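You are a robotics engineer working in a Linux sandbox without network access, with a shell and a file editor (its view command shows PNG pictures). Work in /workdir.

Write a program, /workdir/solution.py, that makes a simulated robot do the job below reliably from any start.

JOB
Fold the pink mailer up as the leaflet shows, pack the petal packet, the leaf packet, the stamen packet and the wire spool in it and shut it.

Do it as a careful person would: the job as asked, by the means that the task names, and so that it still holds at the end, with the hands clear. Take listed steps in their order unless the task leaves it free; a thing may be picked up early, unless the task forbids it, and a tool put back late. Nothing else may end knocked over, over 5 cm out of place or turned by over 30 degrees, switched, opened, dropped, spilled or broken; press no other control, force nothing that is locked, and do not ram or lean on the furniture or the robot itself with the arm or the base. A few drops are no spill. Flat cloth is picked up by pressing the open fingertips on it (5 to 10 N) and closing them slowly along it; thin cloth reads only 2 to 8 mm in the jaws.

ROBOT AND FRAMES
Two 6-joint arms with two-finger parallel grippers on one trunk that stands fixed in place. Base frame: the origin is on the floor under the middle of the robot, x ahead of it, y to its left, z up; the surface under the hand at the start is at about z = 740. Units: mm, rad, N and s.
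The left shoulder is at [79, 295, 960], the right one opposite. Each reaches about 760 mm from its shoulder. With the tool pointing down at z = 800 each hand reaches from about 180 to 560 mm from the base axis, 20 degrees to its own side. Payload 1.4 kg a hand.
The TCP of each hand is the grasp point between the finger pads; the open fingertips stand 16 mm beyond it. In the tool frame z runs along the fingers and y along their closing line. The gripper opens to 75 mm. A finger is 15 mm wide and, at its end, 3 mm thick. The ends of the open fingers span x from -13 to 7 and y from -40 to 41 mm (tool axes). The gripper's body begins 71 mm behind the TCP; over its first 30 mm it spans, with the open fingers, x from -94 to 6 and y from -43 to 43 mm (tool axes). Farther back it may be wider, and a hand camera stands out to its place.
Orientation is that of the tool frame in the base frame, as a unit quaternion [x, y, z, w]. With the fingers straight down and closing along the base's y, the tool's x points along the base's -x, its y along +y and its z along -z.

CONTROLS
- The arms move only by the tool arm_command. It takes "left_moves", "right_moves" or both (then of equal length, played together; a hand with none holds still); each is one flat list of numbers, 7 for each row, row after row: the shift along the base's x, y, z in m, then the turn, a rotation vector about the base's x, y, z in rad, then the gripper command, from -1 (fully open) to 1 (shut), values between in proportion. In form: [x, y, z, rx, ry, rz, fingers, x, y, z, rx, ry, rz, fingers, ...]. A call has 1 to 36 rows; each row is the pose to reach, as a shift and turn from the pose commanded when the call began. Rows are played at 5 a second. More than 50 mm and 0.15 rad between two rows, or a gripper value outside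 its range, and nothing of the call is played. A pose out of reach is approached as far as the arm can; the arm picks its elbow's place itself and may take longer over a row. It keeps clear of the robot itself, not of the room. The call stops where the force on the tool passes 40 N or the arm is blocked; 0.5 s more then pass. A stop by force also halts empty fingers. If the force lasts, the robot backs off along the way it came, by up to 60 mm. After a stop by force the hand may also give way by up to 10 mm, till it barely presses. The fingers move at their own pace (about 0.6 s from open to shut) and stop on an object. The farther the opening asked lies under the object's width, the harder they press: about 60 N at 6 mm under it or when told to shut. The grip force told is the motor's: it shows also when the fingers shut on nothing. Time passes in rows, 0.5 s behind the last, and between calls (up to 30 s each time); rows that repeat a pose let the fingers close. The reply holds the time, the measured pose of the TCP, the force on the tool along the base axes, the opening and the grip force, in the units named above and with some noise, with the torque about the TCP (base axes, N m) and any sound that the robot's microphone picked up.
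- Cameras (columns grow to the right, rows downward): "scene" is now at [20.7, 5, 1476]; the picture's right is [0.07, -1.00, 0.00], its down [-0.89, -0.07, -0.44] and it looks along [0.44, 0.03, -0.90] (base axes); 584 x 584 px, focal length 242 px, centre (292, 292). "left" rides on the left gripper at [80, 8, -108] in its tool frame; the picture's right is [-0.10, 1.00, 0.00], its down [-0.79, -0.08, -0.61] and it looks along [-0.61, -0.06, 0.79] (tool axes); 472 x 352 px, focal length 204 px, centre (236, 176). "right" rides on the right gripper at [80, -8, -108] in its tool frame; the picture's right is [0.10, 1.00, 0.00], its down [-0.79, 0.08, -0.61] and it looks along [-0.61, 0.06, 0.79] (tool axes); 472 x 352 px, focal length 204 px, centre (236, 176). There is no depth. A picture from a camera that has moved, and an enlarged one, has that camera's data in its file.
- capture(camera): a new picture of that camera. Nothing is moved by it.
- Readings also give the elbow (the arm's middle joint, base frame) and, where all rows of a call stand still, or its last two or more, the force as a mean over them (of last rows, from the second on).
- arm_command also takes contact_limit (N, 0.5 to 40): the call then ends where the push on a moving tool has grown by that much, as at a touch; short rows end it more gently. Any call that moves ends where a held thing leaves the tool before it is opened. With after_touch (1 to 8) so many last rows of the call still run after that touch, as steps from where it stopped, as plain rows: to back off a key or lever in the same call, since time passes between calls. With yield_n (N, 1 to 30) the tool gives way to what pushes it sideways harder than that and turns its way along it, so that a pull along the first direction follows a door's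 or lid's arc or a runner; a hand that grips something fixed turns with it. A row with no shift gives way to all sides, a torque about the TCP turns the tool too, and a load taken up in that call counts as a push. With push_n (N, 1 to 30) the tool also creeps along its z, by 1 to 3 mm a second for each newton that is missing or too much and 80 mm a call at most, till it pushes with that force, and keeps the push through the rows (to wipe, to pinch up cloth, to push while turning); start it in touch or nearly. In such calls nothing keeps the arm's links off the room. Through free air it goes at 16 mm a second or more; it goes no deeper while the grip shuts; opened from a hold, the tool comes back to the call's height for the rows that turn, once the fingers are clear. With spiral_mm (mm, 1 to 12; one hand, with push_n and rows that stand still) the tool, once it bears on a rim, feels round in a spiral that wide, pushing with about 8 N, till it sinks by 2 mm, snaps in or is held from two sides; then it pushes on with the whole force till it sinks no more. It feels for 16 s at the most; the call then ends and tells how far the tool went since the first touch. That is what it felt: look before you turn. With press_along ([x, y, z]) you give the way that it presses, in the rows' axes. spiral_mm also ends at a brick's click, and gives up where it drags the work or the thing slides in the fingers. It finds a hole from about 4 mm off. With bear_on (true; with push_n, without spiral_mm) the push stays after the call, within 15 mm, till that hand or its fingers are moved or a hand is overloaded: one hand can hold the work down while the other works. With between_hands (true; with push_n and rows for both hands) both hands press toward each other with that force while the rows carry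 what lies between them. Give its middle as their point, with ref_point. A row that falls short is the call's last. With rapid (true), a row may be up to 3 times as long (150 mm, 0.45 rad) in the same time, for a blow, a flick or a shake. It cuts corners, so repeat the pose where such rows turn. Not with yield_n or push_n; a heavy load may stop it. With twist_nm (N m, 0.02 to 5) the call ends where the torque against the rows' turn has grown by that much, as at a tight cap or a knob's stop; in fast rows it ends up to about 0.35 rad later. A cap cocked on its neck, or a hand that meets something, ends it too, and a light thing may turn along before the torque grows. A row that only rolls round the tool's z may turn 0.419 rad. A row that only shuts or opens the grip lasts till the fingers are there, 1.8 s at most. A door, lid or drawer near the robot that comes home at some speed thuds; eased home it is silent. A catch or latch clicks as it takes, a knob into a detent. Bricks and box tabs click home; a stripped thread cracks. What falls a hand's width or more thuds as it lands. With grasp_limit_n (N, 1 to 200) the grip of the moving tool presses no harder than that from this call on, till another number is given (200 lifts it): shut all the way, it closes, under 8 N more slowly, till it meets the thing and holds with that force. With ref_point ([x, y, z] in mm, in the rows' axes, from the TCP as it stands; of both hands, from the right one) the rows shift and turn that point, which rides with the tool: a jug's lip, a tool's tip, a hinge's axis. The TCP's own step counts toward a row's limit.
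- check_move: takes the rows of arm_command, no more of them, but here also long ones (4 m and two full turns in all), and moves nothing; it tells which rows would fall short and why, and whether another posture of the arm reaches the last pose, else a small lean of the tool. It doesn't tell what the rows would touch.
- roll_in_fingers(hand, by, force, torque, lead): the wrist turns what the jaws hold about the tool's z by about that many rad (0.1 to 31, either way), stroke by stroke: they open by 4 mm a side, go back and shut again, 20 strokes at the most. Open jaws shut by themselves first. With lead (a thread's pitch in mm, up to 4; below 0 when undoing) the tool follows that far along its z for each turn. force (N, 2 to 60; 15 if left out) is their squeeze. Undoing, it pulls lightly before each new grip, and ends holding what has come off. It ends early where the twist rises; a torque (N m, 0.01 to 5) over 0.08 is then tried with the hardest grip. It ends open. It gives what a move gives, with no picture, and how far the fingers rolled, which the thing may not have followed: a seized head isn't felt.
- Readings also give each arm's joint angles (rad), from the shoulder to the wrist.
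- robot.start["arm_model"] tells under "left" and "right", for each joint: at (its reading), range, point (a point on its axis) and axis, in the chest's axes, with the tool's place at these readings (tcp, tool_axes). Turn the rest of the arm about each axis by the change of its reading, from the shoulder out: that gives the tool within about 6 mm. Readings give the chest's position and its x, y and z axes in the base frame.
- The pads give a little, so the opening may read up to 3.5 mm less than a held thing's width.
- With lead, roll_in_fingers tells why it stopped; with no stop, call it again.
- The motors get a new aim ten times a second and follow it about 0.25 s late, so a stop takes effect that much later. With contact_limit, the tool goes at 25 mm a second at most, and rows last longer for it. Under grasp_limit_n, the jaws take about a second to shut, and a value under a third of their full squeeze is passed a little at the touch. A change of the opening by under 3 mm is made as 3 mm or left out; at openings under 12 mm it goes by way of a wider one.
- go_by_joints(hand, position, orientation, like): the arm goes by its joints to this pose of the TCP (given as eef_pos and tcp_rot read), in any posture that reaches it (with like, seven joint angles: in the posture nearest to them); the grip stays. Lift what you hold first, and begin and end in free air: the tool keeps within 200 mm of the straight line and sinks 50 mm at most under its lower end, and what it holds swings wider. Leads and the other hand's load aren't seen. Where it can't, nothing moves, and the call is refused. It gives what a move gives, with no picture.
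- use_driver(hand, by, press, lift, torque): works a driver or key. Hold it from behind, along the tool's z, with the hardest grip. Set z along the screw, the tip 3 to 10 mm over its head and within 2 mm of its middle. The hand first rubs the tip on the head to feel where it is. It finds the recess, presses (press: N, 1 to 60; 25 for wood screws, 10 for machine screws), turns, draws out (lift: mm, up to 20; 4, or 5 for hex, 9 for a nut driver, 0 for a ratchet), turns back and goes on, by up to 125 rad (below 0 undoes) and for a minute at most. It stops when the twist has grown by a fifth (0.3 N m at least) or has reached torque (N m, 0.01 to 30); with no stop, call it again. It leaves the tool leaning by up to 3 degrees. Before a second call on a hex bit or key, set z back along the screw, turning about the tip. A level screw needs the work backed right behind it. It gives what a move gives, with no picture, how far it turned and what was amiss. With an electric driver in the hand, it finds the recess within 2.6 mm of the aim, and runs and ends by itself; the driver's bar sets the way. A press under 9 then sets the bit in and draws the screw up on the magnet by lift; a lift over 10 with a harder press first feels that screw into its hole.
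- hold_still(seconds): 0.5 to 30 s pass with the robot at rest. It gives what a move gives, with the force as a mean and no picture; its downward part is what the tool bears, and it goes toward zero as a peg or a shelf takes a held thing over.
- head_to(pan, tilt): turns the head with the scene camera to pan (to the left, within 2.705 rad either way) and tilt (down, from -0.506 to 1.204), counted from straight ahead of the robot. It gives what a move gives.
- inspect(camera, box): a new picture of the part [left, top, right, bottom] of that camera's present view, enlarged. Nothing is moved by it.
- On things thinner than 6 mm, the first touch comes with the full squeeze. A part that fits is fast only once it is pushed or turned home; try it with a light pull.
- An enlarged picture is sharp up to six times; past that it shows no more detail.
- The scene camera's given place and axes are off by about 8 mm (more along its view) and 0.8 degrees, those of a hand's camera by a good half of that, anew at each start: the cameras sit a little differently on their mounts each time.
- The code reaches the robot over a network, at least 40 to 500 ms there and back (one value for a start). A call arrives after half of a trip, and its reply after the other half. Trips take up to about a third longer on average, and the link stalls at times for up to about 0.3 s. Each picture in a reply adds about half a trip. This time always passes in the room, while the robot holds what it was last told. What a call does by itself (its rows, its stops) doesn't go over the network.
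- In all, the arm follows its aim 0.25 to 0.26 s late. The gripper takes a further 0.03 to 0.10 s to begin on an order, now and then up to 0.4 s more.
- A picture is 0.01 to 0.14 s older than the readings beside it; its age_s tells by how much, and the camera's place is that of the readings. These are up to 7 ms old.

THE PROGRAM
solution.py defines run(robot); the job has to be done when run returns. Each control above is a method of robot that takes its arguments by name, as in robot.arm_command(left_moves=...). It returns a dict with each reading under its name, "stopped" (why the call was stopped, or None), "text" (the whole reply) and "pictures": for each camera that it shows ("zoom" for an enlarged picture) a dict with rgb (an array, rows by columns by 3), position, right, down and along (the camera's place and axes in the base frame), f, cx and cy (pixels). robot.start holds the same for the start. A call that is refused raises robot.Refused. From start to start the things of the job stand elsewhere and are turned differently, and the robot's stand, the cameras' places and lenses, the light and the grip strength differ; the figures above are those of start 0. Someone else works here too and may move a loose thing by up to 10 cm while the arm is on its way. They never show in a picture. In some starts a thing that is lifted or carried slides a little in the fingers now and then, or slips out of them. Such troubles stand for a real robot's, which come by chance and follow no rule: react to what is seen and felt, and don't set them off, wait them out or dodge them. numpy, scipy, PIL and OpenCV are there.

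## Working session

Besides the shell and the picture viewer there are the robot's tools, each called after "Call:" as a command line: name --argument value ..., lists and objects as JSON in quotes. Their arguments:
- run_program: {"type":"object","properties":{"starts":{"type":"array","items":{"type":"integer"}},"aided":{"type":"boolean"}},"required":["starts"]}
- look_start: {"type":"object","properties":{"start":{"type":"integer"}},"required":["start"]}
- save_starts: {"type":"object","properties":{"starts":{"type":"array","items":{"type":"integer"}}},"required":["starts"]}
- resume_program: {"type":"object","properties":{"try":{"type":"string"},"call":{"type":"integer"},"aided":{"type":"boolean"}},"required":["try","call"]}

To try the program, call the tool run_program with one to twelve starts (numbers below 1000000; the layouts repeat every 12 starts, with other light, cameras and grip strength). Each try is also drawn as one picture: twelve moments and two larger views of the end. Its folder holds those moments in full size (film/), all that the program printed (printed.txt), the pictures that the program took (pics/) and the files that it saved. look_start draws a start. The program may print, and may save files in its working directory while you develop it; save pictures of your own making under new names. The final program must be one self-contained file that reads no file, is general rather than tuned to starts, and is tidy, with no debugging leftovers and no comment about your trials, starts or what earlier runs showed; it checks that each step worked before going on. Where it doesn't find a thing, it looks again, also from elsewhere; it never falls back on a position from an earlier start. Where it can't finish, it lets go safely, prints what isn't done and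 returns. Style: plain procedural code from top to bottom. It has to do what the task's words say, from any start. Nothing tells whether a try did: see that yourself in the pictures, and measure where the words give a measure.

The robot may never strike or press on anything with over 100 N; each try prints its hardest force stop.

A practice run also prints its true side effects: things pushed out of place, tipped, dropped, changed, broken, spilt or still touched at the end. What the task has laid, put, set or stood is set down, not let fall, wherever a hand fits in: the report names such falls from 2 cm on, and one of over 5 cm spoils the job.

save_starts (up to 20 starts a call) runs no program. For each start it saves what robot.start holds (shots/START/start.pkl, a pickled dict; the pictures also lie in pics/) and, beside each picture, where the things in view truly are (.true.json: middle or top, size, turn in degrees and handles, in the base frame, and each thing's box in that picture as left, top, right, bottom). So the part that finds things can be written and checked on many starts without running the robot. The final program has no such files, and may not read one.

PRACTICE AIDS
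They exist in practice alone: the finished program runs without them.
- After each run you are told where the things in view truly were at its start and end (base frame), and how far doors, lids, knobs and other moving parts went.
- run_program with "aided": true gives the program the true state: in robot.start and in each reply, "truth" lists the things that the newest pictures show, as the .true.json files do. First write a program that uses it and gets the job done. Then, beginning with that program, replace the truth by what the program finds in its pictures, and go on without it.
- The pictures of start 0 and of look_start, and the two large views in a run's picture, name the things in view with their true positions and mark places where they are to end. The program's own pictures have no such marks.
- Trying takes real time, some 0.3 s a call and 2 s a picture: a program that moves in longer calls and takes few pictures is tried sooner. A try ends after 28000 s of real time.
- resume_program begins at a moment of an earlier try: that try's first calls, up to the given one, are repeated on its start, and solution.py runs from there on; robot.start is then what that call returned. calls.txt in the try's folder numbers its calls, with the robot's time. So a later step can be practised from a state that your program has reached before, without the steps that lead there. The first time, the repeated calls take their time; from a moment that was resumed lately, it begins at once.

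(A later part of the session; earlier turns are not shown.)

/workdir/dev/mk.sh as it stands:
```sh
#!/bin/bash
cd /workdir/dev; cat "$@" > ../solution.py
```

```bash
cd /workdir; ls; ls src dev; wc -l src/*.py dev/*.py; cat src/mk.sh; cat src/p1_core.py
```

```text
dev
pics
runs
shots
show_true.py
solution.py
src
start0
v.png
dev:
a2.py
a3.py
a4.py
a5.py
a6.py
a7.py
a8.py
a9.py
c1.py
cal.pkl
cal_const.py
card.py
devlib.py
dry.py
e1.py
e10.py
e11.py
e12.py
e13.py
e14.py
e15.py
e16.py
e17.py
e18.py
e19.py
e2.py
e20.py
e21.py
e22.py
e23.py
e3.py
e4.py
e5.py
e6.py
e7.py
e8.py
e9.py
geo.py
kin.py
lg.sh
lib0.py
lib1.py
lib2.py
lib3.py
mk.sh
mont.py
o1.txt
o2.txt
opt.py
plot.py
steps.py
steps_old1.py
t1.py
t10.py
t11.py
t12.py
t13.py
t2.py
t3.py
t4.py
t5.py
t6.py
t7.py
t8.py
t9.py
top.py
v1.py
v2.py
vis0.py

src:
harness.py
mk.sh
p1_core.py
p2_vision.py
t_open.py
    31 src/harness.py
   355 src/p1_core.py
   344 src/p2_vision.py
    20 src/t_open.py
    20 dev/a2.py
    15 dev/a3.py
    17 dev/a4.py
    10 dev/a5.py
    16 dev/a6.py
    12 dev/a7.py
    31 dev/a8.py
    39 dev/a9.py
    14 dev/c1.py
     2 dev/cal_const.py
    19 dev/card.py
    40 dev/devlib.py
    49 dev/dry.py
    21 dev/e1.py
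    29 dev/e10.py
    10 dev/e11.py
    25 dev/e12.py
     4 dev/e13.py
     5 dev/e14.py
     4 dev/e15.py
     6 dev/e16.py
     4 dev/e17.py
    11 dev/e18.py
     4 dev/e19.py
    21 dev/e2.py
     4 dev/e20.py
     5 dev/e21.py
     4 dev/e22.py
     4 dev/e23.py
    21 dev/e3.py
    14 dev/e4.py
    29 dev/e5.py
    18 dev/e6.py
    14 dev/e7.py
    19 dev/e8.py
     7 dev/e9.py
    77 dev/geo.py
    27 dev/kin.py
    64 dev/lib0.py
   125 dev/lib1.py
   166 dev/lib2.py
   168 dev/lib3.py
    19 dev/mont.py
    65 dev/opt.py
    17 dev/plot.py
   227 dev/steps.py
   235 dev/steps_old1.py
    15 dev/t1.py
    13 dev/t10.py
    10 dev/t11.py
    14 dev/t12.py
    17 dev/t13.py
    13 dev/t2.py
    12 dev/t3.py
    15 dev/t4.py
    18 dev/t5.py
     7 dev/t6.py
    19 dev/t7.py
    13 dev/t8.py
    13 dev/t9.py
    15 dev/top.py
    31 dev/v1.py
    26 dev/v2.py
    55 dev/vis0.py
  2813 total
#!/bin/bash
cd /workdir/src; cat "$@" > ../solution.py
"""Folds the pink mailer as its leaflet shows, packs the three packets and the spool in it and shuts it.

Lengths are in mm, forces in N and angles in degrees, but for the joints' angles, which are in rad.
A hand's pose is the point p between its fingertips and its tool axes R.
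The mailer's frame lies on the table under the middle of its floor: X to the right, Y toward the lid, Z up.
"""
import cv2
import numpy as np
from scipy.ndimage import map_coordinates
from scipy.optimize import least_squares
from scipy.spatial.transform import Rotation

TABLE = 740.0
UP = np.array([0, 0, 1.0])
NONE = np.zeros(3)
LEFT, RIGHT = HANDS = ('left', 'right')
SIDE = {LEFT: 1, RIGHT: -1}
OTHER = {LEFT: RIGHT, RIGHT: LEFT}

world = {}   # the robot, its last reply and what is known of the cameras and the table
arms = {}    # for each hand: its arm's models and what it was last told
mailer = {}  # its place x, y, the bearing of its lid, and the angle of each panel's crease


class Setback(Exception):
    """A step did not go as planned."""


# ---------------------------------------------------------------- geometry

def vec(*values):
    return np.array(values, float)


def norm(v):
    return np.linalg.norm(v, axis=-1)


def wrap(angle, period=360):
    return (angle + period / 2) % period - period / 2


def level(angle):
    """The level unit vector at this angle from x."""
    return vec(np.cos(np.radians(angle)), np.sin(np.radians(angle)), 0)


def turn(axis, angle):
    """The rotation by this angle about a unit axis."""
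    K = np.array([[0, -axis[2], axis[1]], [axis[2], 0, -axis[0]], [-axis[1], axis[0], 0]])
    return np.eye(3) + np.sin(np.radians(angle)) * K + (1 - np.cos(np.radians(angle))) * K @ K


def to_rotvec(R):
    return Rotation.from_matrix(R).as_rotvec()


def from_rotvec(v):
    return Rotation.from_rotvec(v).as_matrix()


def tool(roll=0, toward=0, lean=0):
    """Tool axes of a hand that points down, is rolled about the vertical and then leans toward a bearing."""
    return turn(level(toward + 90), lean) @ turn(UP, roll) @ np.diag([-1., 1, -1])


# ---------------------------------------------------------------- the mailer's shape

def mirror(outline):
    return [(-X, Y) for X, Y in outline[::-1]]


def cut_blank():
    """For each panel: the panel it hangs on, a point of their crease, the way out across it, and its outline."""
    panels = {}
    for name, parent, Y, way, half in (
            ('floor', None, 0, 0, [(98.3, -56.5), (98.3, 56.5)]),
            ('front', 'floor', -56.5, -1, [(0.1, -107.5), (7.4, -110.6), (10.5, -118), (94.8, -118), (94.8, -56.5)]),
            ('back', 'floor', 56.5, 1, [(94.8, 56.5), (94.8, 117.5), (86.8, 119.5)]),
            ('lid', 'back', 119.5, 1, [(86.8, 119.5), (86.8, 229.6)]),
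            ('tuck', 'lid', 229.6, 1, [(81.8, 229.6), (81.8, 266.5), (79.2, 276), (72.2, 283.6), (62, 286.6)])):
        panels[name] = parent, vec(0, Y, 0), vec(0, way, 0), half + mirror(half)
    for h in HANDS:
        for name, parent, outline in (
                (' outer', 'floor', [(98.3, -57.8), (161.2, -57.8), (161.2, 57.8), (98.3, 57.8)]),
                (' top', h + ' outer', [(161.2, -53.8), (168, -53.8), (168, 53.8), (161.2, 53.8)]),
                (' inner', h + ' top', [(168, -53.8), (227.6, -50.4), (227.6, 50.4), (168, 53.8)]),
                (' front ear', 'front', [(94.8, -116.5), (122, -114.6), (146, -100.8), (146, -63), (142.5, -59.5),
                                         (94.8, -59.5)]),
                (' back ear', 'back', [(94.8, 59.5), (142.5, 59.5), (146, 63), (146, 101.3), (122, 115.6),
                                       (94.8, 117.5)]),
                (' wing', 'lid', [(86.8, 122), (99, 124.6), (114.2, 134.7), (126.8, 149), (140.2, 168.5),
                                  (140.2, 203.7), (86.8, 222.6)])):
            out = vec(-SIDE[h], 0, 0)
            panels[h + name] = parent, out * outline[0][0], out, mirror(outline) if h == LEFT else outline
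    return panels


PANELS = cut_blank()


def panel_poses(shape):
    """For each panel the rotation and shift that take a point of the flat blank into the base frame."""
    poses = {'floor': (turn(UP, shape['bearing'] - 90), vec(shape['x'], shape['y'], TABLE + 1.5))}
    for name, (parent, crease, out, _) in PANELS.items():
        if parent:
            R, t = poses[parent]
            folded = R @ turn((out[1], -out[0], 0), shape[name])
            poses[name] = folded, t + (R - folded) @ crease
    return poses


def on_panel(name, X, Y, angles=()):
    """A point of a panel and the normal of its inner face, with some creases at other angles than they are now."""
    R, t = panel_poses({**mailer, **dict(angles)})[name]
    return t + R @ vec(X, Y, 0), R[:, 2]


def along(X, Y, Z=0):
    """A vector of the mailer's frame in the base frame."""
    return turn(UP, mailer['bearing'] - 90) @ vec(X, Y, Z)


def at(X, Y, Z=0):
    """A point of the mailer's frame in the base frame."""
    return vec(mailer['x'], mailer['y'], TABLE) + along(X, Y, Z)


def local(p):
    """A point of the base frame in the mailer's frame."""
    return (p - at(0, 0)) @ turn(UP, mailer['bearing'] - 90)


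def aim(roll=0, toward=0, lean=0, h=LEFT):
    """tool() counted from the lid's bearing; mirrored if h is the right hand."""
    return tool(mailer['bearing'] + SIDE[h] * roll, mailer['bearing'] + SIDE[h] * toward, lean)


# ---------------------------------------------------------------- the arms

TIP = vec(0, 0, 16)
JOINTS = [0, 1, 3, 4, 5, 6]
STIFFNESS = vec(80, 80, 80, 10, 10, 10)                # of the motors, N m / rad
FLEX = 0.125 / STIFFNESS                               # of the links behind them, rad / N m
STICTION = vec(5.5, 20, 14.5, 12, 12, 11.5) / 1000     # how far a joint stays behind its aim
BIAS = vec(0, -2, -2, 0, 0, 0) / 1000
BACKLASH = 0.0017
WEIGHTS = vec(1.4, 1.0, 0.45, 0.4, 0.75) * 9.81
HULL = np.array([(x, y, z) for x, half, z in ((10, 56, -78), (-94, 56, -78), (98, 21, -108), (98, 21, -142))
                 for y in (-half, half)], float)       # corners of the gripper's body and of its camera


def arm_model(given):
    limits = np.array(given['range'])[JOINTS] + [0.06, -0.06]
    limits[2, 0] = 0.3
    axes = np.array(given['axis'])[JOINTS]
    return dict(zero=np.array(given['at'])[JOINTS], limits=limits, axes=axes / norm(axes)[:, None],
                points=np.array(given['point'])[JOINTS] + 960 * UP, tcp=np.array(given['tcp']) + 960 * UP,
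                R=Rotation.from_matrix(np.array(given['tool_axes']).T).as_matrix())


def corrected(model, errors):
    """The model of the arm as it is. errors: six joint offsets, the camera's mount (6) and the arm's foot (6)."""
    R, foot = from_rotvec(errors[15:]), model['points'][0]
    return dict(model, zero=model['zero'] - errors[:6], axes=model['axes'] @ R.T, R=R @ model['R'],
                points=(model['points'] - foot) @ R.T + foot + errors[12:15],
                tcp=R @ (model['tcp'] - foot) + foot + errors[12:15])


def chain(model, q):
    """The hand's pose at these joint angles, and each joint's axis and a point on it."""
    R, t, axes, points = np.eye(3), NONE, [], []
    for axis, point, angle in zip(model['axes'], model['points'], np.degrees(q - model['zero'])):
        axes.append(R @ axis)
        points.append(R @ point + t)
        R = R @ turn(axis, angle)
        t = points[-1] - R @ point
    return R @ (model['tcp'] + model['R'] @ TIP) + t, R @ model['R'], np.array(axes), np.array(points)


def pose(model, q):
    return chain(model, q)[:2]


def torques(model, q, force, point):
    """Joint torques of a force at a point of the hand, and those of the arm's own weight."""
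    p, R, axes, points = chain(model, q)
    pushing = np.cross(axes, p + R @ point - points) @ force
    centres = np.vstack([(points[1:-1] + points[2:]) / 2, points[5] + 45 * R[:, 2]])
    levers = np.array([WEIGHTS[max(j - 1, 0):] @ (centres[max(j - 1, 0):] - points[j]) for j in range(6)])
    return pushing / 1000, np.cross(levers, axes)[:, 2] / 1000


def joints_for(model, p, R, q):
    """Joint angles near q for a pose, and by how many mm and degrees they miss it. The lean gives way first."""
    low, high = model['limits'].T
    for _ in range(60):
        now, axes_now, axes, points = chain(model, q)
        miss = np.r_[p - now, 40 * to_rotvec(R @ axes_now.T)]
        J, free = np.vstack([np.cross(axes, now - points).T, 40 * axes.T]), np.ones(6, bool)
        for _ in range(3):
            step = np.linalg.solve((J * free).T @ (J * free) + (2 + miss @ miss / 20) * np.eye(6), (J * free).T @ miss)
            stuck = ((q <= low) & (step < 0)) | ((q >= high) & (step > 0))
            if not stuck.any():
                break
            free &= ~stuck
        if abs(step).max() < 2e-5:
            break
        q = np.clip(q + step * min(1, 0.2 / abs(step).max()), low, high)
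    return q, norm(miss[:3]), np.degrees(norm(miss[3:]) / 40)


def posture(h, p, R):
    """joints_for() in the arm's usual posture, from wherever the arm is now."""
    model, tries = arms[h]['true'], []
    for roll in (0, -1.5, 1.5):
        tries.append(joints_for(model, p, R, vec(model['zero'][0], 0.3, 1.6, 1.0, 1.57, roll)))
        if sum(tries[-1][1:]) < 0.2:
            break
    return min(tries, key=lambda found: sum(found[1:]))


def within_reach(h, p, R, floor=25):
    """Whether the hand can take this pose at ease, its body clear of the table and of the robot's own plate."""
    x, _, z = (p + HULL @ R.T).T
    if z.min() < TABLE + floor or np.hypot(np.maximum(x - 160, 0), np.maximum(z - 850, 0)).min() < 32:
        return False
    q, off, askew = posture(h, p, R)
    return off + askew < 0.5 and abs(q[:, None] - arms[h]['true']['limits']).min() > 0.08


def motor_angles(h):
    return np.array(world['reply'][h + '_joint angles'])[JOINTS]


def link_angles(h):
    """The links' angles: those read at the motors, with flex and backlash."""
    arm, q = arms[h], motor_angles(h)
    pushing, weight = torques(arm['read'], q, arm['F'], arm['at'])
    return q + FLEX * (weight - pushing) - BACKLASH * arm['way']


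def where(h):
    return pose(arms[h]['true'], link_angles(h))


def opening(h):
    return world['reply'][h + '_opening']


def take_stock(h):
    """Count the arm's next moves from where it is."""
    arm, R = arms[h], Rotation.from_quat(world['reply'][h + '_tcp_rot']).as_matrix()
    arm.update(told=(world['reply'][h + '_eef_pos'] + R @ TIP, R), motors=motor_angles(h), way=np.zeros(6), F=NONE,
               at=NONE, g=opening(h))
    arm.update(q=link_angles(h), p=where(h)[0], R=where(h)[1])


def lay_rows(h, way_points, speed):
    """Rows along way points. A way point may give: a place p, a shift `by` from it, tool axes R, the opening g,
    a force F that the hand is to exert at its point `at`, a speed v (mm a row) or a number of rows n, and `swing`
    to turn the hand as its joints have it. What it leaves out stays as it was."""
    model, last, rows = arms[h]['true'], arms[h], []
    for point in way_points:
        goal = {key: point.get(key, last[key]) for key in ('p', 'R', 'g', 'F', 'at')}
        goal['p'] = goal['p'] + point.get('by', NONE)
        q, pace = last['q'], point.get('v', speed)
        twist = to_rotvec(goal['R'] @ last['R'].T)
        swing = posture(h, goal['p'], goal['R'])[0] - q if point.get('swing') else np.zeros(6)
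        length, angle = norm(goal['p'] - last['p']), max(norm(twist), abs(swing).max())
        n = point.get('n') or int(np.ceil(max(1, length / pace, angle / min(0.13, pace * 0.008))))
        parts = list(np.arange(1, n + 1) / n)
        if point is way_points[-1] and 'n' not in point and length + 200 * angle > 8 * n:
            parts[-1:] = 1 - vec(0.4, 0.12, 0) / n
        for t in parts:
            p, R = last['p'] + (goal['p'] - last['p']) * t, from_rotvec(twist * t) @ last['R']
            if point.get('swing') and t < 1:
                q = last['q'] + swing * t
                R = pose(model, q)[1]
            q, off, _ = joints_for(model, p, R, q)
            if off > 25:
                raise Setback(f'the {h} hand does not reach')
            rows.append(dict(goal, q=q, p=p, R=R, F=last['F'] + (goal['F'] - last['F']) * t))
        last = rows[-1]
    return rows


def allow_for_softness(h, rows):
    """Give each row the motor angles that bring the soft, sticking arm to its pose with its force."""
    model, last = arms[h]['read'], arms[h]
    for row in rows:
        row['way'] = np.clip(last['way'] + (row['q'] - last['q']) / 0.0015, -1, 1)
        pushing, weight = torques(model, row['q'], row['F'], row['at'])
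        motors = row['q'] + pushing / STIFFNESS + FLEX * (pushing - weight) + row['way'] * (STICTION + BACKLASH) + BIAS
        row['motors'] = np.clip(motors, model['limits'][:, 0] - 0.05, model['limits'][:, 1] + 0.05)
        row['told'] = pose(model, row['motors'])
        last = row


def change(old, new):
    """Shift (m) and turn of the TCP between two poses."""
    return np.r_[(new[0] - old[0] - (new[1] - old[1]) @ TIP) / 1000, to_rotvec(new[1] @ old[1].T)]


def move(ways, speed=30, **options):
    """Take the hands, together, along their way points; ways holds one or a list of them for each hand that moves."""
    rows = {h: lay_rows(h, way if isinstance(way, list) else [way], speed) for h, way in ways.items()}
    count = max(map(len, rows.values()))
    for h in rows:
        rows[h] += [dict(rows[h][-1]) for _ in range(count - len(rows[h]))]
        allow_for_softness(h, rows[h])
    steps, last = [], arms
    for i in range(count):
        step = {h: rows[h][i] for h in rows}
        changes = np.array([change(last[h]['told'], step[h]['told']) for h in rows])
        parts = int(np.ceil(max(norm(changes[:, :3]).max() / 0.044, norm(changes[:, 3:]).max() / 0.135)))
        for j in range(1, parts):
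            between = {h: last[h]['motors'] + (step[h]['motors'] - last[h]['motors']) * j / parts for h in rows}
            steps.append({h: dict(step[h], motors=q, told=pose(arms[h]['read'], q)) for h, q in between.items()})
        steps.append(step)
        last = step
    for i in range(0, len(steps), 36):
        play(steps[i:i + 36], options)


def play(steps, options):
    moves = {h + '_moves': [float(x) for step in steps
                            for x in (*change(arms[h]['told'], step[h]['told']), 1 - 2 * min(step[h]['g'], 75) / 75)]
             for h in steps[0]}
    reply = world['reply'] = world['robot'].arm_command(**moves, **options)
    for h, row in steps[-1].items():
        arms[h].update(row)
    if reply['stopped'] or 'short' in reply['text'] or 'reach' in reply['text']:
        for h in steps[0]:
            take_stock(h)
        raise Setback(reply['stopped'] or 'a move fell short')


def aim_anew(h):
    """After a stop the arm's aim is only roughly known: give it one."""
    reply = world['reply']
    place = dict(position=list(reply[h + '_eef_pos']), orientation=list(reply[h + '_tcp_rot']))
    take_stock(h)
    world['reply'] = world['robot'].go_by_joints(hand=h, like=list(reply[h + '_joint angles']), **place)


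def wait(seconds):
    world['reply'] = world['robot'].hold_still(seconds=seconds)


def stand_by(*hands):
    """Bring hands to where they hide nothing on the table."""
    move({h: dict(p=vec(210, SIDE[h] * 470, 930), R=tool(), F=NONE, swing=True) for h in hands or HANDS}, speed=42)
```

```bash
cd /workdir; cat src/p2_vision.py; cat src/t_open.py; cat src/harness.py
```

```text
# ---------------------------------------------------------------- pictures

def as_view(picture):
    """A picture as its camera's data, its brightness, and how red and how blue it is against green."""
    rgb = np.log(cv2.GaussianBlur(picture['rgb'].astype(np.float32), (0, 0), 0.7) + 8)
    return dict(position=np.array(picture['position'], float), f=picture['f'], centre=vec(picture['cx'], picture['cy']),
                axes=np.column_stack([picture['right'], picture['down'], picture['along']]),
                bright=np.exp(rgb.max(2)), red=rgb[..., 0] - rgb[..., 1], blue=rgb[..., 2] - rgb[..., 1])


def project(view, points):
    """Column and row of points of the base frame, counted from the middle of the first pixel."""
    seen = (points - view['position']) @ view['axes']
    return view['centre'] - 0.5 + view['f'] * seen[..., :2] / np.maximum(seen[..., 2:], 1)


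def cast(view, pixels, z=TABLE):
    """The points at height z that these pixels show."""
    rays = np.insert((pixels + 0.5 - view['centre']) / view['f'], 2, 1, axis=-1) @ view['axes'].T
    return view['position'] + rays * (z - view['position'][2]) / rays[..., 2:]


def sample(image, pixels, outside=0.0):
    return map_coordinates(image, [pixels[..., 1], pixels[..., 0]], order=1, cval=outside)


def shifted(view, errors):
    return dict(view, position=view['position'] + errors[:3], axes=from_rotvec(errors[3:6]) @ view['axes'])


def scene_view(points):
    """A picture of the scene camera, enlarged to these points."""
    pixels = project(world['scene'], np.array(points))
    box = np.clip(np.r_[pixels.min(0), pixels.max(0) + 1], 0, np.tile(2 * world['scene']['centre'], 2))
    reply = world['robot'].inspect(camera='scene', box=[int(edge) for edge in box])
    return shifted(as_view(reply['pictures']['zoom']), world['scene errors'])


def hand_view(h):
    """A picture of a hand's camera, with the camera's place in the tool frame and the links' angles."""
    view, (p, R) = as_view(world['robot'].capture(camera=h)['pictures'][h]), pose(arms[h]['read'], motor_angles(h))
    return dict(view, position=(view['position'] - p) @ R, axes=R.T @ view['axes'], q=link_angles(h))


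def placed(view, model, errors):
    """A hand_view() with the camera's place in the base frame."""
    p, R = pose(model, view['q'])
    return dict(view, position=p + R @ (view['position'] + errors[6:9]),
                axes=R @ from_rotvec(errors[9:12]) @ view['axes'])


def learn_colours(views):
    """Redness and blueness of the card and of the table's wood, as this camera has them."""
    red, blue, bright = (np.concatenate([view[key].ravel()[::5] for view in views]) for key in ('red', 'blue', 'bright'))
    warm = (red > 0.14) & (red < 0.6) & (blue > -1) & (blue < 0.3) & (bright > 90)
    split = -0.2
    for _ in range(8):
        card, wood = (vec(np.median(red[warm & part]), np.median(blue[warm & part]))
                      for part in (blue > split, blue < split))
        split = (card[1] + wood[1]) / 2
    return card, wood


def card_and_wood(view, colours):
    """Masks of what has the card's colour, also where it is overexposed, and of what has the wood's."""
    card, wood = colours
    red, blue, bright = view['red'], view['blue'], view['bright']
    bluer = blue > (card[1] + wood[1]) / 2
    pink = (red > card[0] * 0.55) & (red < card[0] + 0.45) | (bright > 252) & (red + blue > card.sum() * 0.3)
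    return pink & bluer & (bright > 22), ~bluer & (red > wood[0] * 0.4) & (bright > 50)


def largest(mask):
    _, labels, stats, _ = cv2.connectedComponentsWithStats(np.uint8(mask))
    return labels == 1 + np.argmax(np.r_[stats[1:, cv2.CC_STAT_AREA], 0])


def square(size):
    return np.ones((int(size) | 1,) * 2, np.uint8)


# ---------------------------------------------------------------- the mailer in a picture

def number_blank():
    """A map of the flat blank, a pixel a mm, that holds each panel's number; its origin is at (300, 300)."""
    numbers = np.full((600, 600), -1, np.int16)
    for number, (*_, outline) in enumerate(PANELS.values()):
        cv2.fillPoly(numbers, [np.int32(np.round(np.array(outline) + 300))], number)
    return numbers


def trace_cut_edges():
    """Points 4 mm apart on the blank's cut edges: their panels' numbers, places, outward normals, and whether
    they lie on the outline rather than in a slit."""
    found = []
    for number, (*_, outline) in enumerate(PANELS.values()):
        for a, b in zip(np.array(outline), np.roll(outline, -1, axis=0)):
            length = norm(b - a)
            for t in np.arange(2, length - 1.9, 4) / length:
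                point, out = a + (b - a) * t, vec(b[1] - a[1], a[0] - b[0]) / length
                free = [BLANK[tuple(np.int32(np.round(point + out * gap + 300))[::-1])] < 0 for gap in (1.6, 6)]
                if free[0]:
                    found.append((number, (*point, 0), (*out, 0), free[1]))
    return [np.array(column) for column in zip(*found)]


BLANK = number_blank()
EDGE_PANELS, EDGE_POINTS, EDGE_NORMALS, ON_OUTLINE = trace_cut_edges()
OUTLINES = [np.insert(np.array(outline, float), 2, 0, axis=1) for *_, outline in PANELS.values()]


def mark_card(view):
    """Add maps of the card's faces (1, else -1, and 0 where the background looks the same), of contours, and of
    cut edges, which show as thin pale lines."""
    mm = view['f'] / norm(at(0, 0, 60) - view['position'])
    first = world['first view']
    scale = view['f'] / first['f']
    enlarge = np.c_[scale * np.eye(2), view['centre'] - 0.5 - scale * (first['centre'] - 0.5)]
    was_pink, was_pale = (cv2.warpAffine(first[key], enlarge, view['red'].shape[::-1]) for key in ('pink', 'pale'))
    pink, wood = card_and_wood(view, world['colours'])
    faces = np.select([pink, ~wood & (view['bright'] > 245)], [1 - was_pink, 1 - was_pale], -1).astype(np.float32)
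    pale = np.clip(1 - view['red'] / world['colours'][0][0], 0, 0.7) / 0.7
    lines = cv2.morphologyEx(pale, cv2.MORPH_TOPHAT, square(7 * mm))
    slope = np.hypot(*np.gradient(np.log(view['bright']))) + np.hypot(*np.gradient(view['blue']))
    return dict(view, mm=mm, faces=faces, lines=cv2.GaussianBlur(lines, (0, 0), mm),
                contours=cv2.GaussianBlur(np.minimum(slope * 8, 1), (0, 0), mm))


def likeness(view, shape):
    """How well a mailer of this shape explains a picture: about the mm² of card that it accounts for."""
    R, t = (np.array(part) for part in zip(*panel_poses(shape).values()))
    eyes = np.einsum('pi,pij->pj', view['position'] - t, R)
    near = 1.5 * np.sign(eyes) * UP
    mask = np.zeros(view['faces'].shape, np.uint8)
    for outline, face, axes, origin in zip(OUTLINES, near, R, t):
        cv2.fillPoly(mask, [np.int32(8 * project(view, (outline + face) @ axes.T + origin))], 1, shift=3)
    faces = cv2.mean(view['faces'], mask)[0] * cv2.countNonZero(mask) / view['mm'] ** 2

    rays = eyes[EDGE_PANELS] - EDGE_POINTS
    rays /= norm(rays)[:, None]
    facing, length = (rays * EDGE_NORMALS).sum(1), np.hypot((rays * EDGE_NORMALS).sum(1), rays[:, 2])
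    points = EDGE_POINTS + near[EDGE_PANELS] * (facing < 0.2)[:, None]
    points = np.einsum('nij,nj->ni', R[EDGE_PANELS], points) + t[EDGE_PANELS]
    flat = (points[None] - t[:, None]) @ R
    part = flat[..., 2:] / (flat[..., 2:] - eyes[:, None, 2:] + 1e-9)
    through = np.clip(flat + (eyes[:, None] - flat) * part + 300.5, 0, 599).astype(int)
    hidden = ((BLANK[through[..., 1], through[..., 0]] == np.arange(len(R))[:, None]) & (part[..., 0] > 0.003)).any(0)
    pixels = project(view, points)
    return faces + ~hidden @ (40 * facing * (facing > 0.2) * (sample(view['lines'], pixels) - 0.15)
                              + 12 * length * (sample(view['contours'], pixels) - 0.3))


def fit_shape(view, shape, creases):
    """Change a shape's place and the angles of these creases till it explains the picture best.
    Where the picture tells little, a crease keeps its angle."""
    expected = {name: shape[name] for name in creases}
    slides = [{'x': 1}, {'y': 1}, {'bearing': 0.5}]
    folds = [{name: 1} for name in creases]
    pairs = [{'back': 1, 'lid': -1.3}, {'lid': 1, 'tuck': -2}]
    pairs += [{h + ' outer': 1, h + other: -2} for h in HANDS for other in (' top', ' inner')]
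    folds += [pair for pair in pairs if set(pair) <= set(creases)]

    def best_of(way, sizes):
        trials = [{**shape, **{key: shape[key] + size * part for key, part in way.items()}} for size in sizes]
        return max((trial for trial in trials if all(-45 < trial[name] < 145 for name in creases)), default=shape,
                   key=lambda trial: likeness(view, trial) - sum(5 * min(abs(trial[name] - angle), 30)
                                                                 for name, angle in expected.items()))

    for reach, ways in ((16, slides), (6, slides), (2, slides), (None, folds), (2, slides + folds), (None, folds),
                        (1, slides + folds), (0.5, slides + folds)):
        for _ in range(8 if reach else 1):
            before = shape
            for way in ways:
                shape = best_of(way, (0, -reach, reach) if reach else np.arange(-120, 121, 3))
            if shape == before:
                break
    return shape


def mark_outside(view, colours):
    """Add a map of how many pixels each one lies outside the card (inside: below 0), and of where that is sure."""
    card, wood = card_and_wood(view, colours)
    card = largest(cv2.morphologyEx(np.uint8(card), cv2.MORPH_OPEN, square(3)))
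    wood = cv2.morphologyEx(np.uint8(wood), cv2.MORPH_OPEN, square(5)) > 0
    to_card, to_wood = (cv2.distanceTransform(np.uint8(~mask), cv2.DIST_L2, cv2.DIST_MASK_PRECISE)
                        for mask in (card, wood))
    hidden = cv2.morphologyEx(np.uint8(~card & ~wood), cv2.MORPH_OPEN, square(5))
    hidden[[0, -1]] = hidden[:, [0, -1]] = 1
    return dict(view, outside=cv2.GaussianBlur(to_card - to_wood, (0, 0), 1), sure=1.0 - cv2.dilate(hidden, square(9)))


def outline_pixels(view, shape):
    """Where the flat blank's outline lies in a picture; of an edge that faces the camera its foot shows."""
    R, t = panel_poses(shape)['floor']
    points, normals = EDGE_POINTS[ON_OUTLINE] @ R.T + t, EDGE_NORMALS[ON_OUTLINE] @ R.T
    points[:, 2] += np.where(((view['position'] - points) * normals).sum(1) > 0, -0.8, 1.5)
    return project(view, points)


def fit_outline(views, pixels_of, spreads):
    """The errors, of about these spreads, with which pixels_of(errors) lie on the blank's outline in all views,
    and the share of the outline that then does."""
    errors = np.zeros(len(spreads))
    for tolerance in (20, 10, 5, 2.5, 1.5, 1.2):
        seen = [sample(view['sure'], pixels) > 0.5 for view, pixels in zip(views, pixels_of(errors))]

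        def misfit(scaled):
            found = np.concatenate([sample(view['outside'], np.clip(pixels[use], 0, vec(*view['sure'].shape[::-1]) - 1))
                                    for view, pixels, use in zip(views, pixels_of(scaled * spreads), seen)])
            return np.r_[found / np.hypot(1, found / tolerance) / 4, scaled]

        fit = least_squares(misfit, errors / spreads + 1e-3, diff_step=1e-2, max_nfev=8)
        errors = fit.x * spreads
    return errors, np.mean(abs(fit.fun[:-len(spreads)]) < 0.25)


# ---------------------------------------------------------------- the things to pack in a picture

SIZES = {'petal packet': (64, 46, 18), 'leaf packet': (60, 36, 17), 'stamen packet': (50, 30, 17),
         'wire spool': (40, 40, 17)}


def coloured(view, name):
    red, blue = view['red'], view['blue']
    return {'petal packet': (red > 0.8) & (blue > -0.25),
            'leaf packet': (red < -0.15) & (blue < -0.25),
            'stamen packet': (red > -0.08) & (blue + 1.5 * red < -0.45),
            'wire spool': (red < -0.1) & (blue > 0.15)}[name] & (view['bright'] > 30)


def coloured_corners(name, place, floor):
    """Corners of a thing's coloured part: the whole of a packet, the round label of the spool."""
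    length, width, height = SIZES[name]
    if length == width:
        corners = [16.5 * level(angle) + height * UP for angle in range(0, 360, 30)]
    else:
        corners = [(X * length / 2, Y * width / 2, Z * height) for X in (-1, 1) for Y in (-1, 1) for Z in (0, 1)]
    return np.array(corners) @ turn(UP, place[2]).T + (*place[:2], floor)


def find_thing(view, name, floor=TABLE):
    """A thing's x, y and the bearing of its long side, or None if the picture does not show it whole."""
    mask = cv2.morphologyEx(np.uint8(coloured(view, name)), cv2.MORPH_CLOSE, square(5))
    best, found = 0.62, None
    for blob in sorted(cv2.findContours(mask, cv2.RETR_EXTERNAL, cv2.CHAIN_APPROX_NONE)[0], key=len)[-6:]:
        hull = np.float32(cv2.convexHull(blob))
        x, y, _ = cast(view, hull[:, 0], floor + 10).mean(0)
        if len(hull) < 5 or not (world['edge'] - 20 < x < 780 and abs(y) < 660):
            continue

        def overlap(place):
            outline = cv2.convexHull(np.float32(project(view, coloured_corners(name, place, floor))))
            common = cv2.intersectConvexConvex(hull, outline)[0]
            return common / (cv2.contourArea(hull) + cv2.contourArea(outline) - common)

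        place = max((vec(x, y, bearing) for bearing in range(0, 180, 15)), key=overlap)
        for step in (6, 6, 3, 3, 1.5, 1.5, 0.7, 0.4):
            for way in np.diag([1, 1, 2]):
                place = max((place + way * step * k for k in (0, -1, 1)), key=overlap)
        if overlap(place) > best:
            best, found = overlap(place), place
    return found


# ---------------------------------------------------------------- looking round

def table_view():
    return scene_view([(x, y, TABLE) for x in (140, 900) for y in (-640, 640)])


def mailer_view():
    """A picture of the mailer as it is expected to be, with a margin."""
    corners = np.vstack([outline @ R.T + t for outline, (R, t) in zip(OUTLINES, panel_poses(mailer).values())])
    return scene_view(np.vstack([corners + 50 * level(bearing) for bearing in (0, 90, 180, 270)]))


def survey():
    """Learn the colours, the table's extent and the background, and find the flat blank."""
    view = world['first view'] = table_view()
    world['colours'] = learn_colours([view])
    pink, wood = card_and_wood(view, world['colours'])
    blank = largest(cv2.morphologyEx(np.uint8(pink), cv2.MORPH_OPEN, square(5)))
    apart = cv2.dilate(np.uint8(blank), square(7)) == 0
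    view['pink'], view['pale'] = (cv2.dilate(np.float32(mask & apart), square(3))
                                  for mask in (pink, ~wood & (view['bright'] > 150)))
    view['table'] = np.float32(blank | wood & (view['bright'] > 0.6 * np.median(view['bright'][wood])))
    rows = [x for x in range(150, 400, 5) if np.mean(on_table([(x, y) for y in range(-300, 301, 10)])) < 0.7]
    world['edge'] = max(rows, default=150)
    middle = cast(view, np.argwhere(blank)[:, ::-1]).mean(0)
    mailer.update({name: 0 for name in PANELS if name != 'floor'}, x=middle[0], y=middle[1], bearing=0)
    view = mark_card(view)
    guesses = [dict(mailer, **dict(zip('xy', middle - 62 * level(bearing))), bearing=bearing)
               for bearing in range(-180, 180, 5)]
    mailer.update(fit_shape(view, max(guesses, key=lambda guess: likeness(view, guess)), []))


def on_table(places):
    view = world['first view']
    return sample(view['table'], project(view, np.insert(np.array(places, float), 2, TABLE, axis=1))) > 0.5


def calibrate_scene_camera():
    """Fit the scene camera's mount, and the flat blank's place, to the blank's outline."""
    view = mark_outside(mailer_view(), world['colours'])

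    def blank(errors):
        return {**mailer, **{key: mailer[key] + error for key, error in zip(('x', 'y', 'bearing'), errors[6:])}}

    errors, share = fit_outline([view], lambda errors: [outline_pixels(shifted(view, errors), blank(errors))],
                                vec(8, 8, 12, 0.014, 0.014, 0.014, 40, 40, 5))
    if share < 0.6:
        raise Setback('the flat mailer was not found')
    world['scene errors'] = errors[:6]
    world['first view'] = shifted(world['first view'], errors)
    mailer.update(blank(errors))


def calibrate_arm(h):
    """Look at the flat blank from many poses, and fit the arm's errors to its outline in those pictures."""
    chance, poses = np.random.default_rng(len(h)), []
    while len(poses) < 12:
        roll = -30 * SIDE[h] + chance.uniform(-100, 100)
        p = vec(390, (at(0, 40)[1] + 80 * SIDE[h]) / 2, TABLE) + chance.uniform((-70, -100, 50), (90, 100, 100))
        R = from_rotvec(chance.uniform(-0.65, 0.65, 3) * (1, 1, 0)) @ tool(roll)
        if within_reach(h, p, R, floor=70) and (p + HULL @ R.T)[:, 0].max() < 580:
            poses.append((roll, p, R))
    views = []
    for _, p, R in sorted(poses, key=lambda entry: entry[0]):
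        move({h: [dict(p=p + 15 * UP, R=R, g=0, swing=True), dict(p=p, n=2), dict(n=1)]}, speed=42)
        views.append(hand_view(h))
    stand_by(h)
    colours = learn_colours(views)
    views = [mark_outside(view, colours) for view in views]

    def pixels_of(errors):
        model = corrected(arms[h]['read'], errors)
        return [outline_pixels(placed(view, model, errors), mailer) for view in views]

    errors, share = fit_outline(views, pixels_of, np.repeat([0.03, 0.07, 4, 0.008, 20, 0.03], 3))
    arms[h].update(true=corrected(arms[h]['read'], errors), errors=errors)
    arms[h]['p'], arms[h]['R'] = pose(arms[h]['true'], arms[h]['q'])
    return share


def begin(robot):
    world.update(robot=robot, reply=robot.start, scene=as_view(robot.start['pictures']['scene']))
    world['scene errors'] = np.zeros(6)
    for h in HANDS:
        model = arm_model(robot.start['arm_model'][h])
        arms[h] = dict(read=model, true=model, errors=np.zeros(18), F=NONE, at=NONE, way=np.zeros(6))
        take_stock(h)

def run(robot):
    begin(robot)
    stand_by(); survey(); log('edge',world['edge'],world['colours'],short(mailer))
    calibrate_scene_camera(); log(world['scene errors']*[1,1,1,57,57,57],short(mailer))
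    v=table_view()
    for n in SIZES: log(n,find_thing(v,n),truth(n))
    log(truth('pink mailer'))
    for h in HANDS: log(h,calibrate_arm(h),arms[h]['errors']*np.repeat([57,57,1,57,1,57],3))
    v=table_view()
    for n in SIZES: log(n,find_thing(v,n),truth(n))
    log(truth('pink mailer'),world['reply']['time_s'])
    dump()
# ======== dev harness
import pickle,sys,time
np.set_printoptions(precision=1,suppress=True,linewidth=220)
LOG=open('log.txt','w'); DEV=dict(truth={},shown={},rec=[],calls=0)
def log(*a): print(*a,file=LOG,flush=True)
SHORT={'front wall':'front','back wall':'back','lid':'lid','tuck flap':'tuck'}
for _s in HANDS: SHORT.update({_s+' outer wall':_s+' outer',_s+' wall top':_s+' top',_s+' inner wall':_s+' inner',_s+' front ear':_s+' front ear',_s+' back ear':_s+' back ear',_s+' lid wing':_s+' wing'})
def ab(k): return k.replace('left ','L').replace('right ','R').replace('front ear','fe').replace('back ear','be').replace('outer','O').replace('inner','I').replace('top','S').replace('wing','W').replace('front','F').replace('back','K').replace('bearing','b')
def short(s): return ' '.join('%s=%.0f'%(ab(k),v) for k,v in s.items() if abs(v)>.6)
def truth(n):
    t=DEV['truth'].get(n); return t and (t['centre'],t['yaw'],t['tilt'])
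def true_shape():
    d={SHORT[n[12:]]:t['now'] for n,t in DEV['truth'].items() if 'now' in t}; t=DEV['truth'].get('pink mailer')
    if t: d.update(x=t['centre'][0],y=t['centre'][1],bearing=wrap(t['yaw']+90),tilt=t['tilt'])
    return d
class Spy:
    def __init__(s,r): s.r=r; s.start=r.start; s.Refused=r.Refused; s.note(r.start); DEV['start']={k:v for k,v in r.start.items() if k!='pictures'}
    def note(s,r):
        for t in r.get('truth',[]): DEV['truth'][t['name']]=t
    def __getattr__(s,n):
        def f(**k):
            r=getattr(s.r,n)(**k); s.note(r); DEV['calls']+=1
            if n in('inspect','capture'):
                p=list(r['pictures'].values())[0]; DEV['rec'].append(dict(call=DEV['calls'],kind=k['camera'],pic=dict(p,rgb=cv2.imencode('.png',p['rgb'])[1]),truth=dict(DEV['truth']),mailer=dict(mailer),q={h:link_angles(h) for h in HANDS},motors={h:motor_angles(h) for h in HANDS}))
            extra=[l for l in r['text'].splitlines() if l.startswith(('heard','stopped')) or 'reach' in l or 'leant' in l or 'short' in l] if n not in('inspect','capture') else []
            if extra: log('NOTE',DEV['calls'],extra)
            return r
        return f
def dump(): pickle.dump(dict(rec=DEV['rec'],start=DEV['start'],errors={h:arms[h]['errors'] for h in HANDS},scene=world['scene errors']),open('rec.pkl','wb'))
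_run=run
def run(robot): _run(Spy(robot))
```

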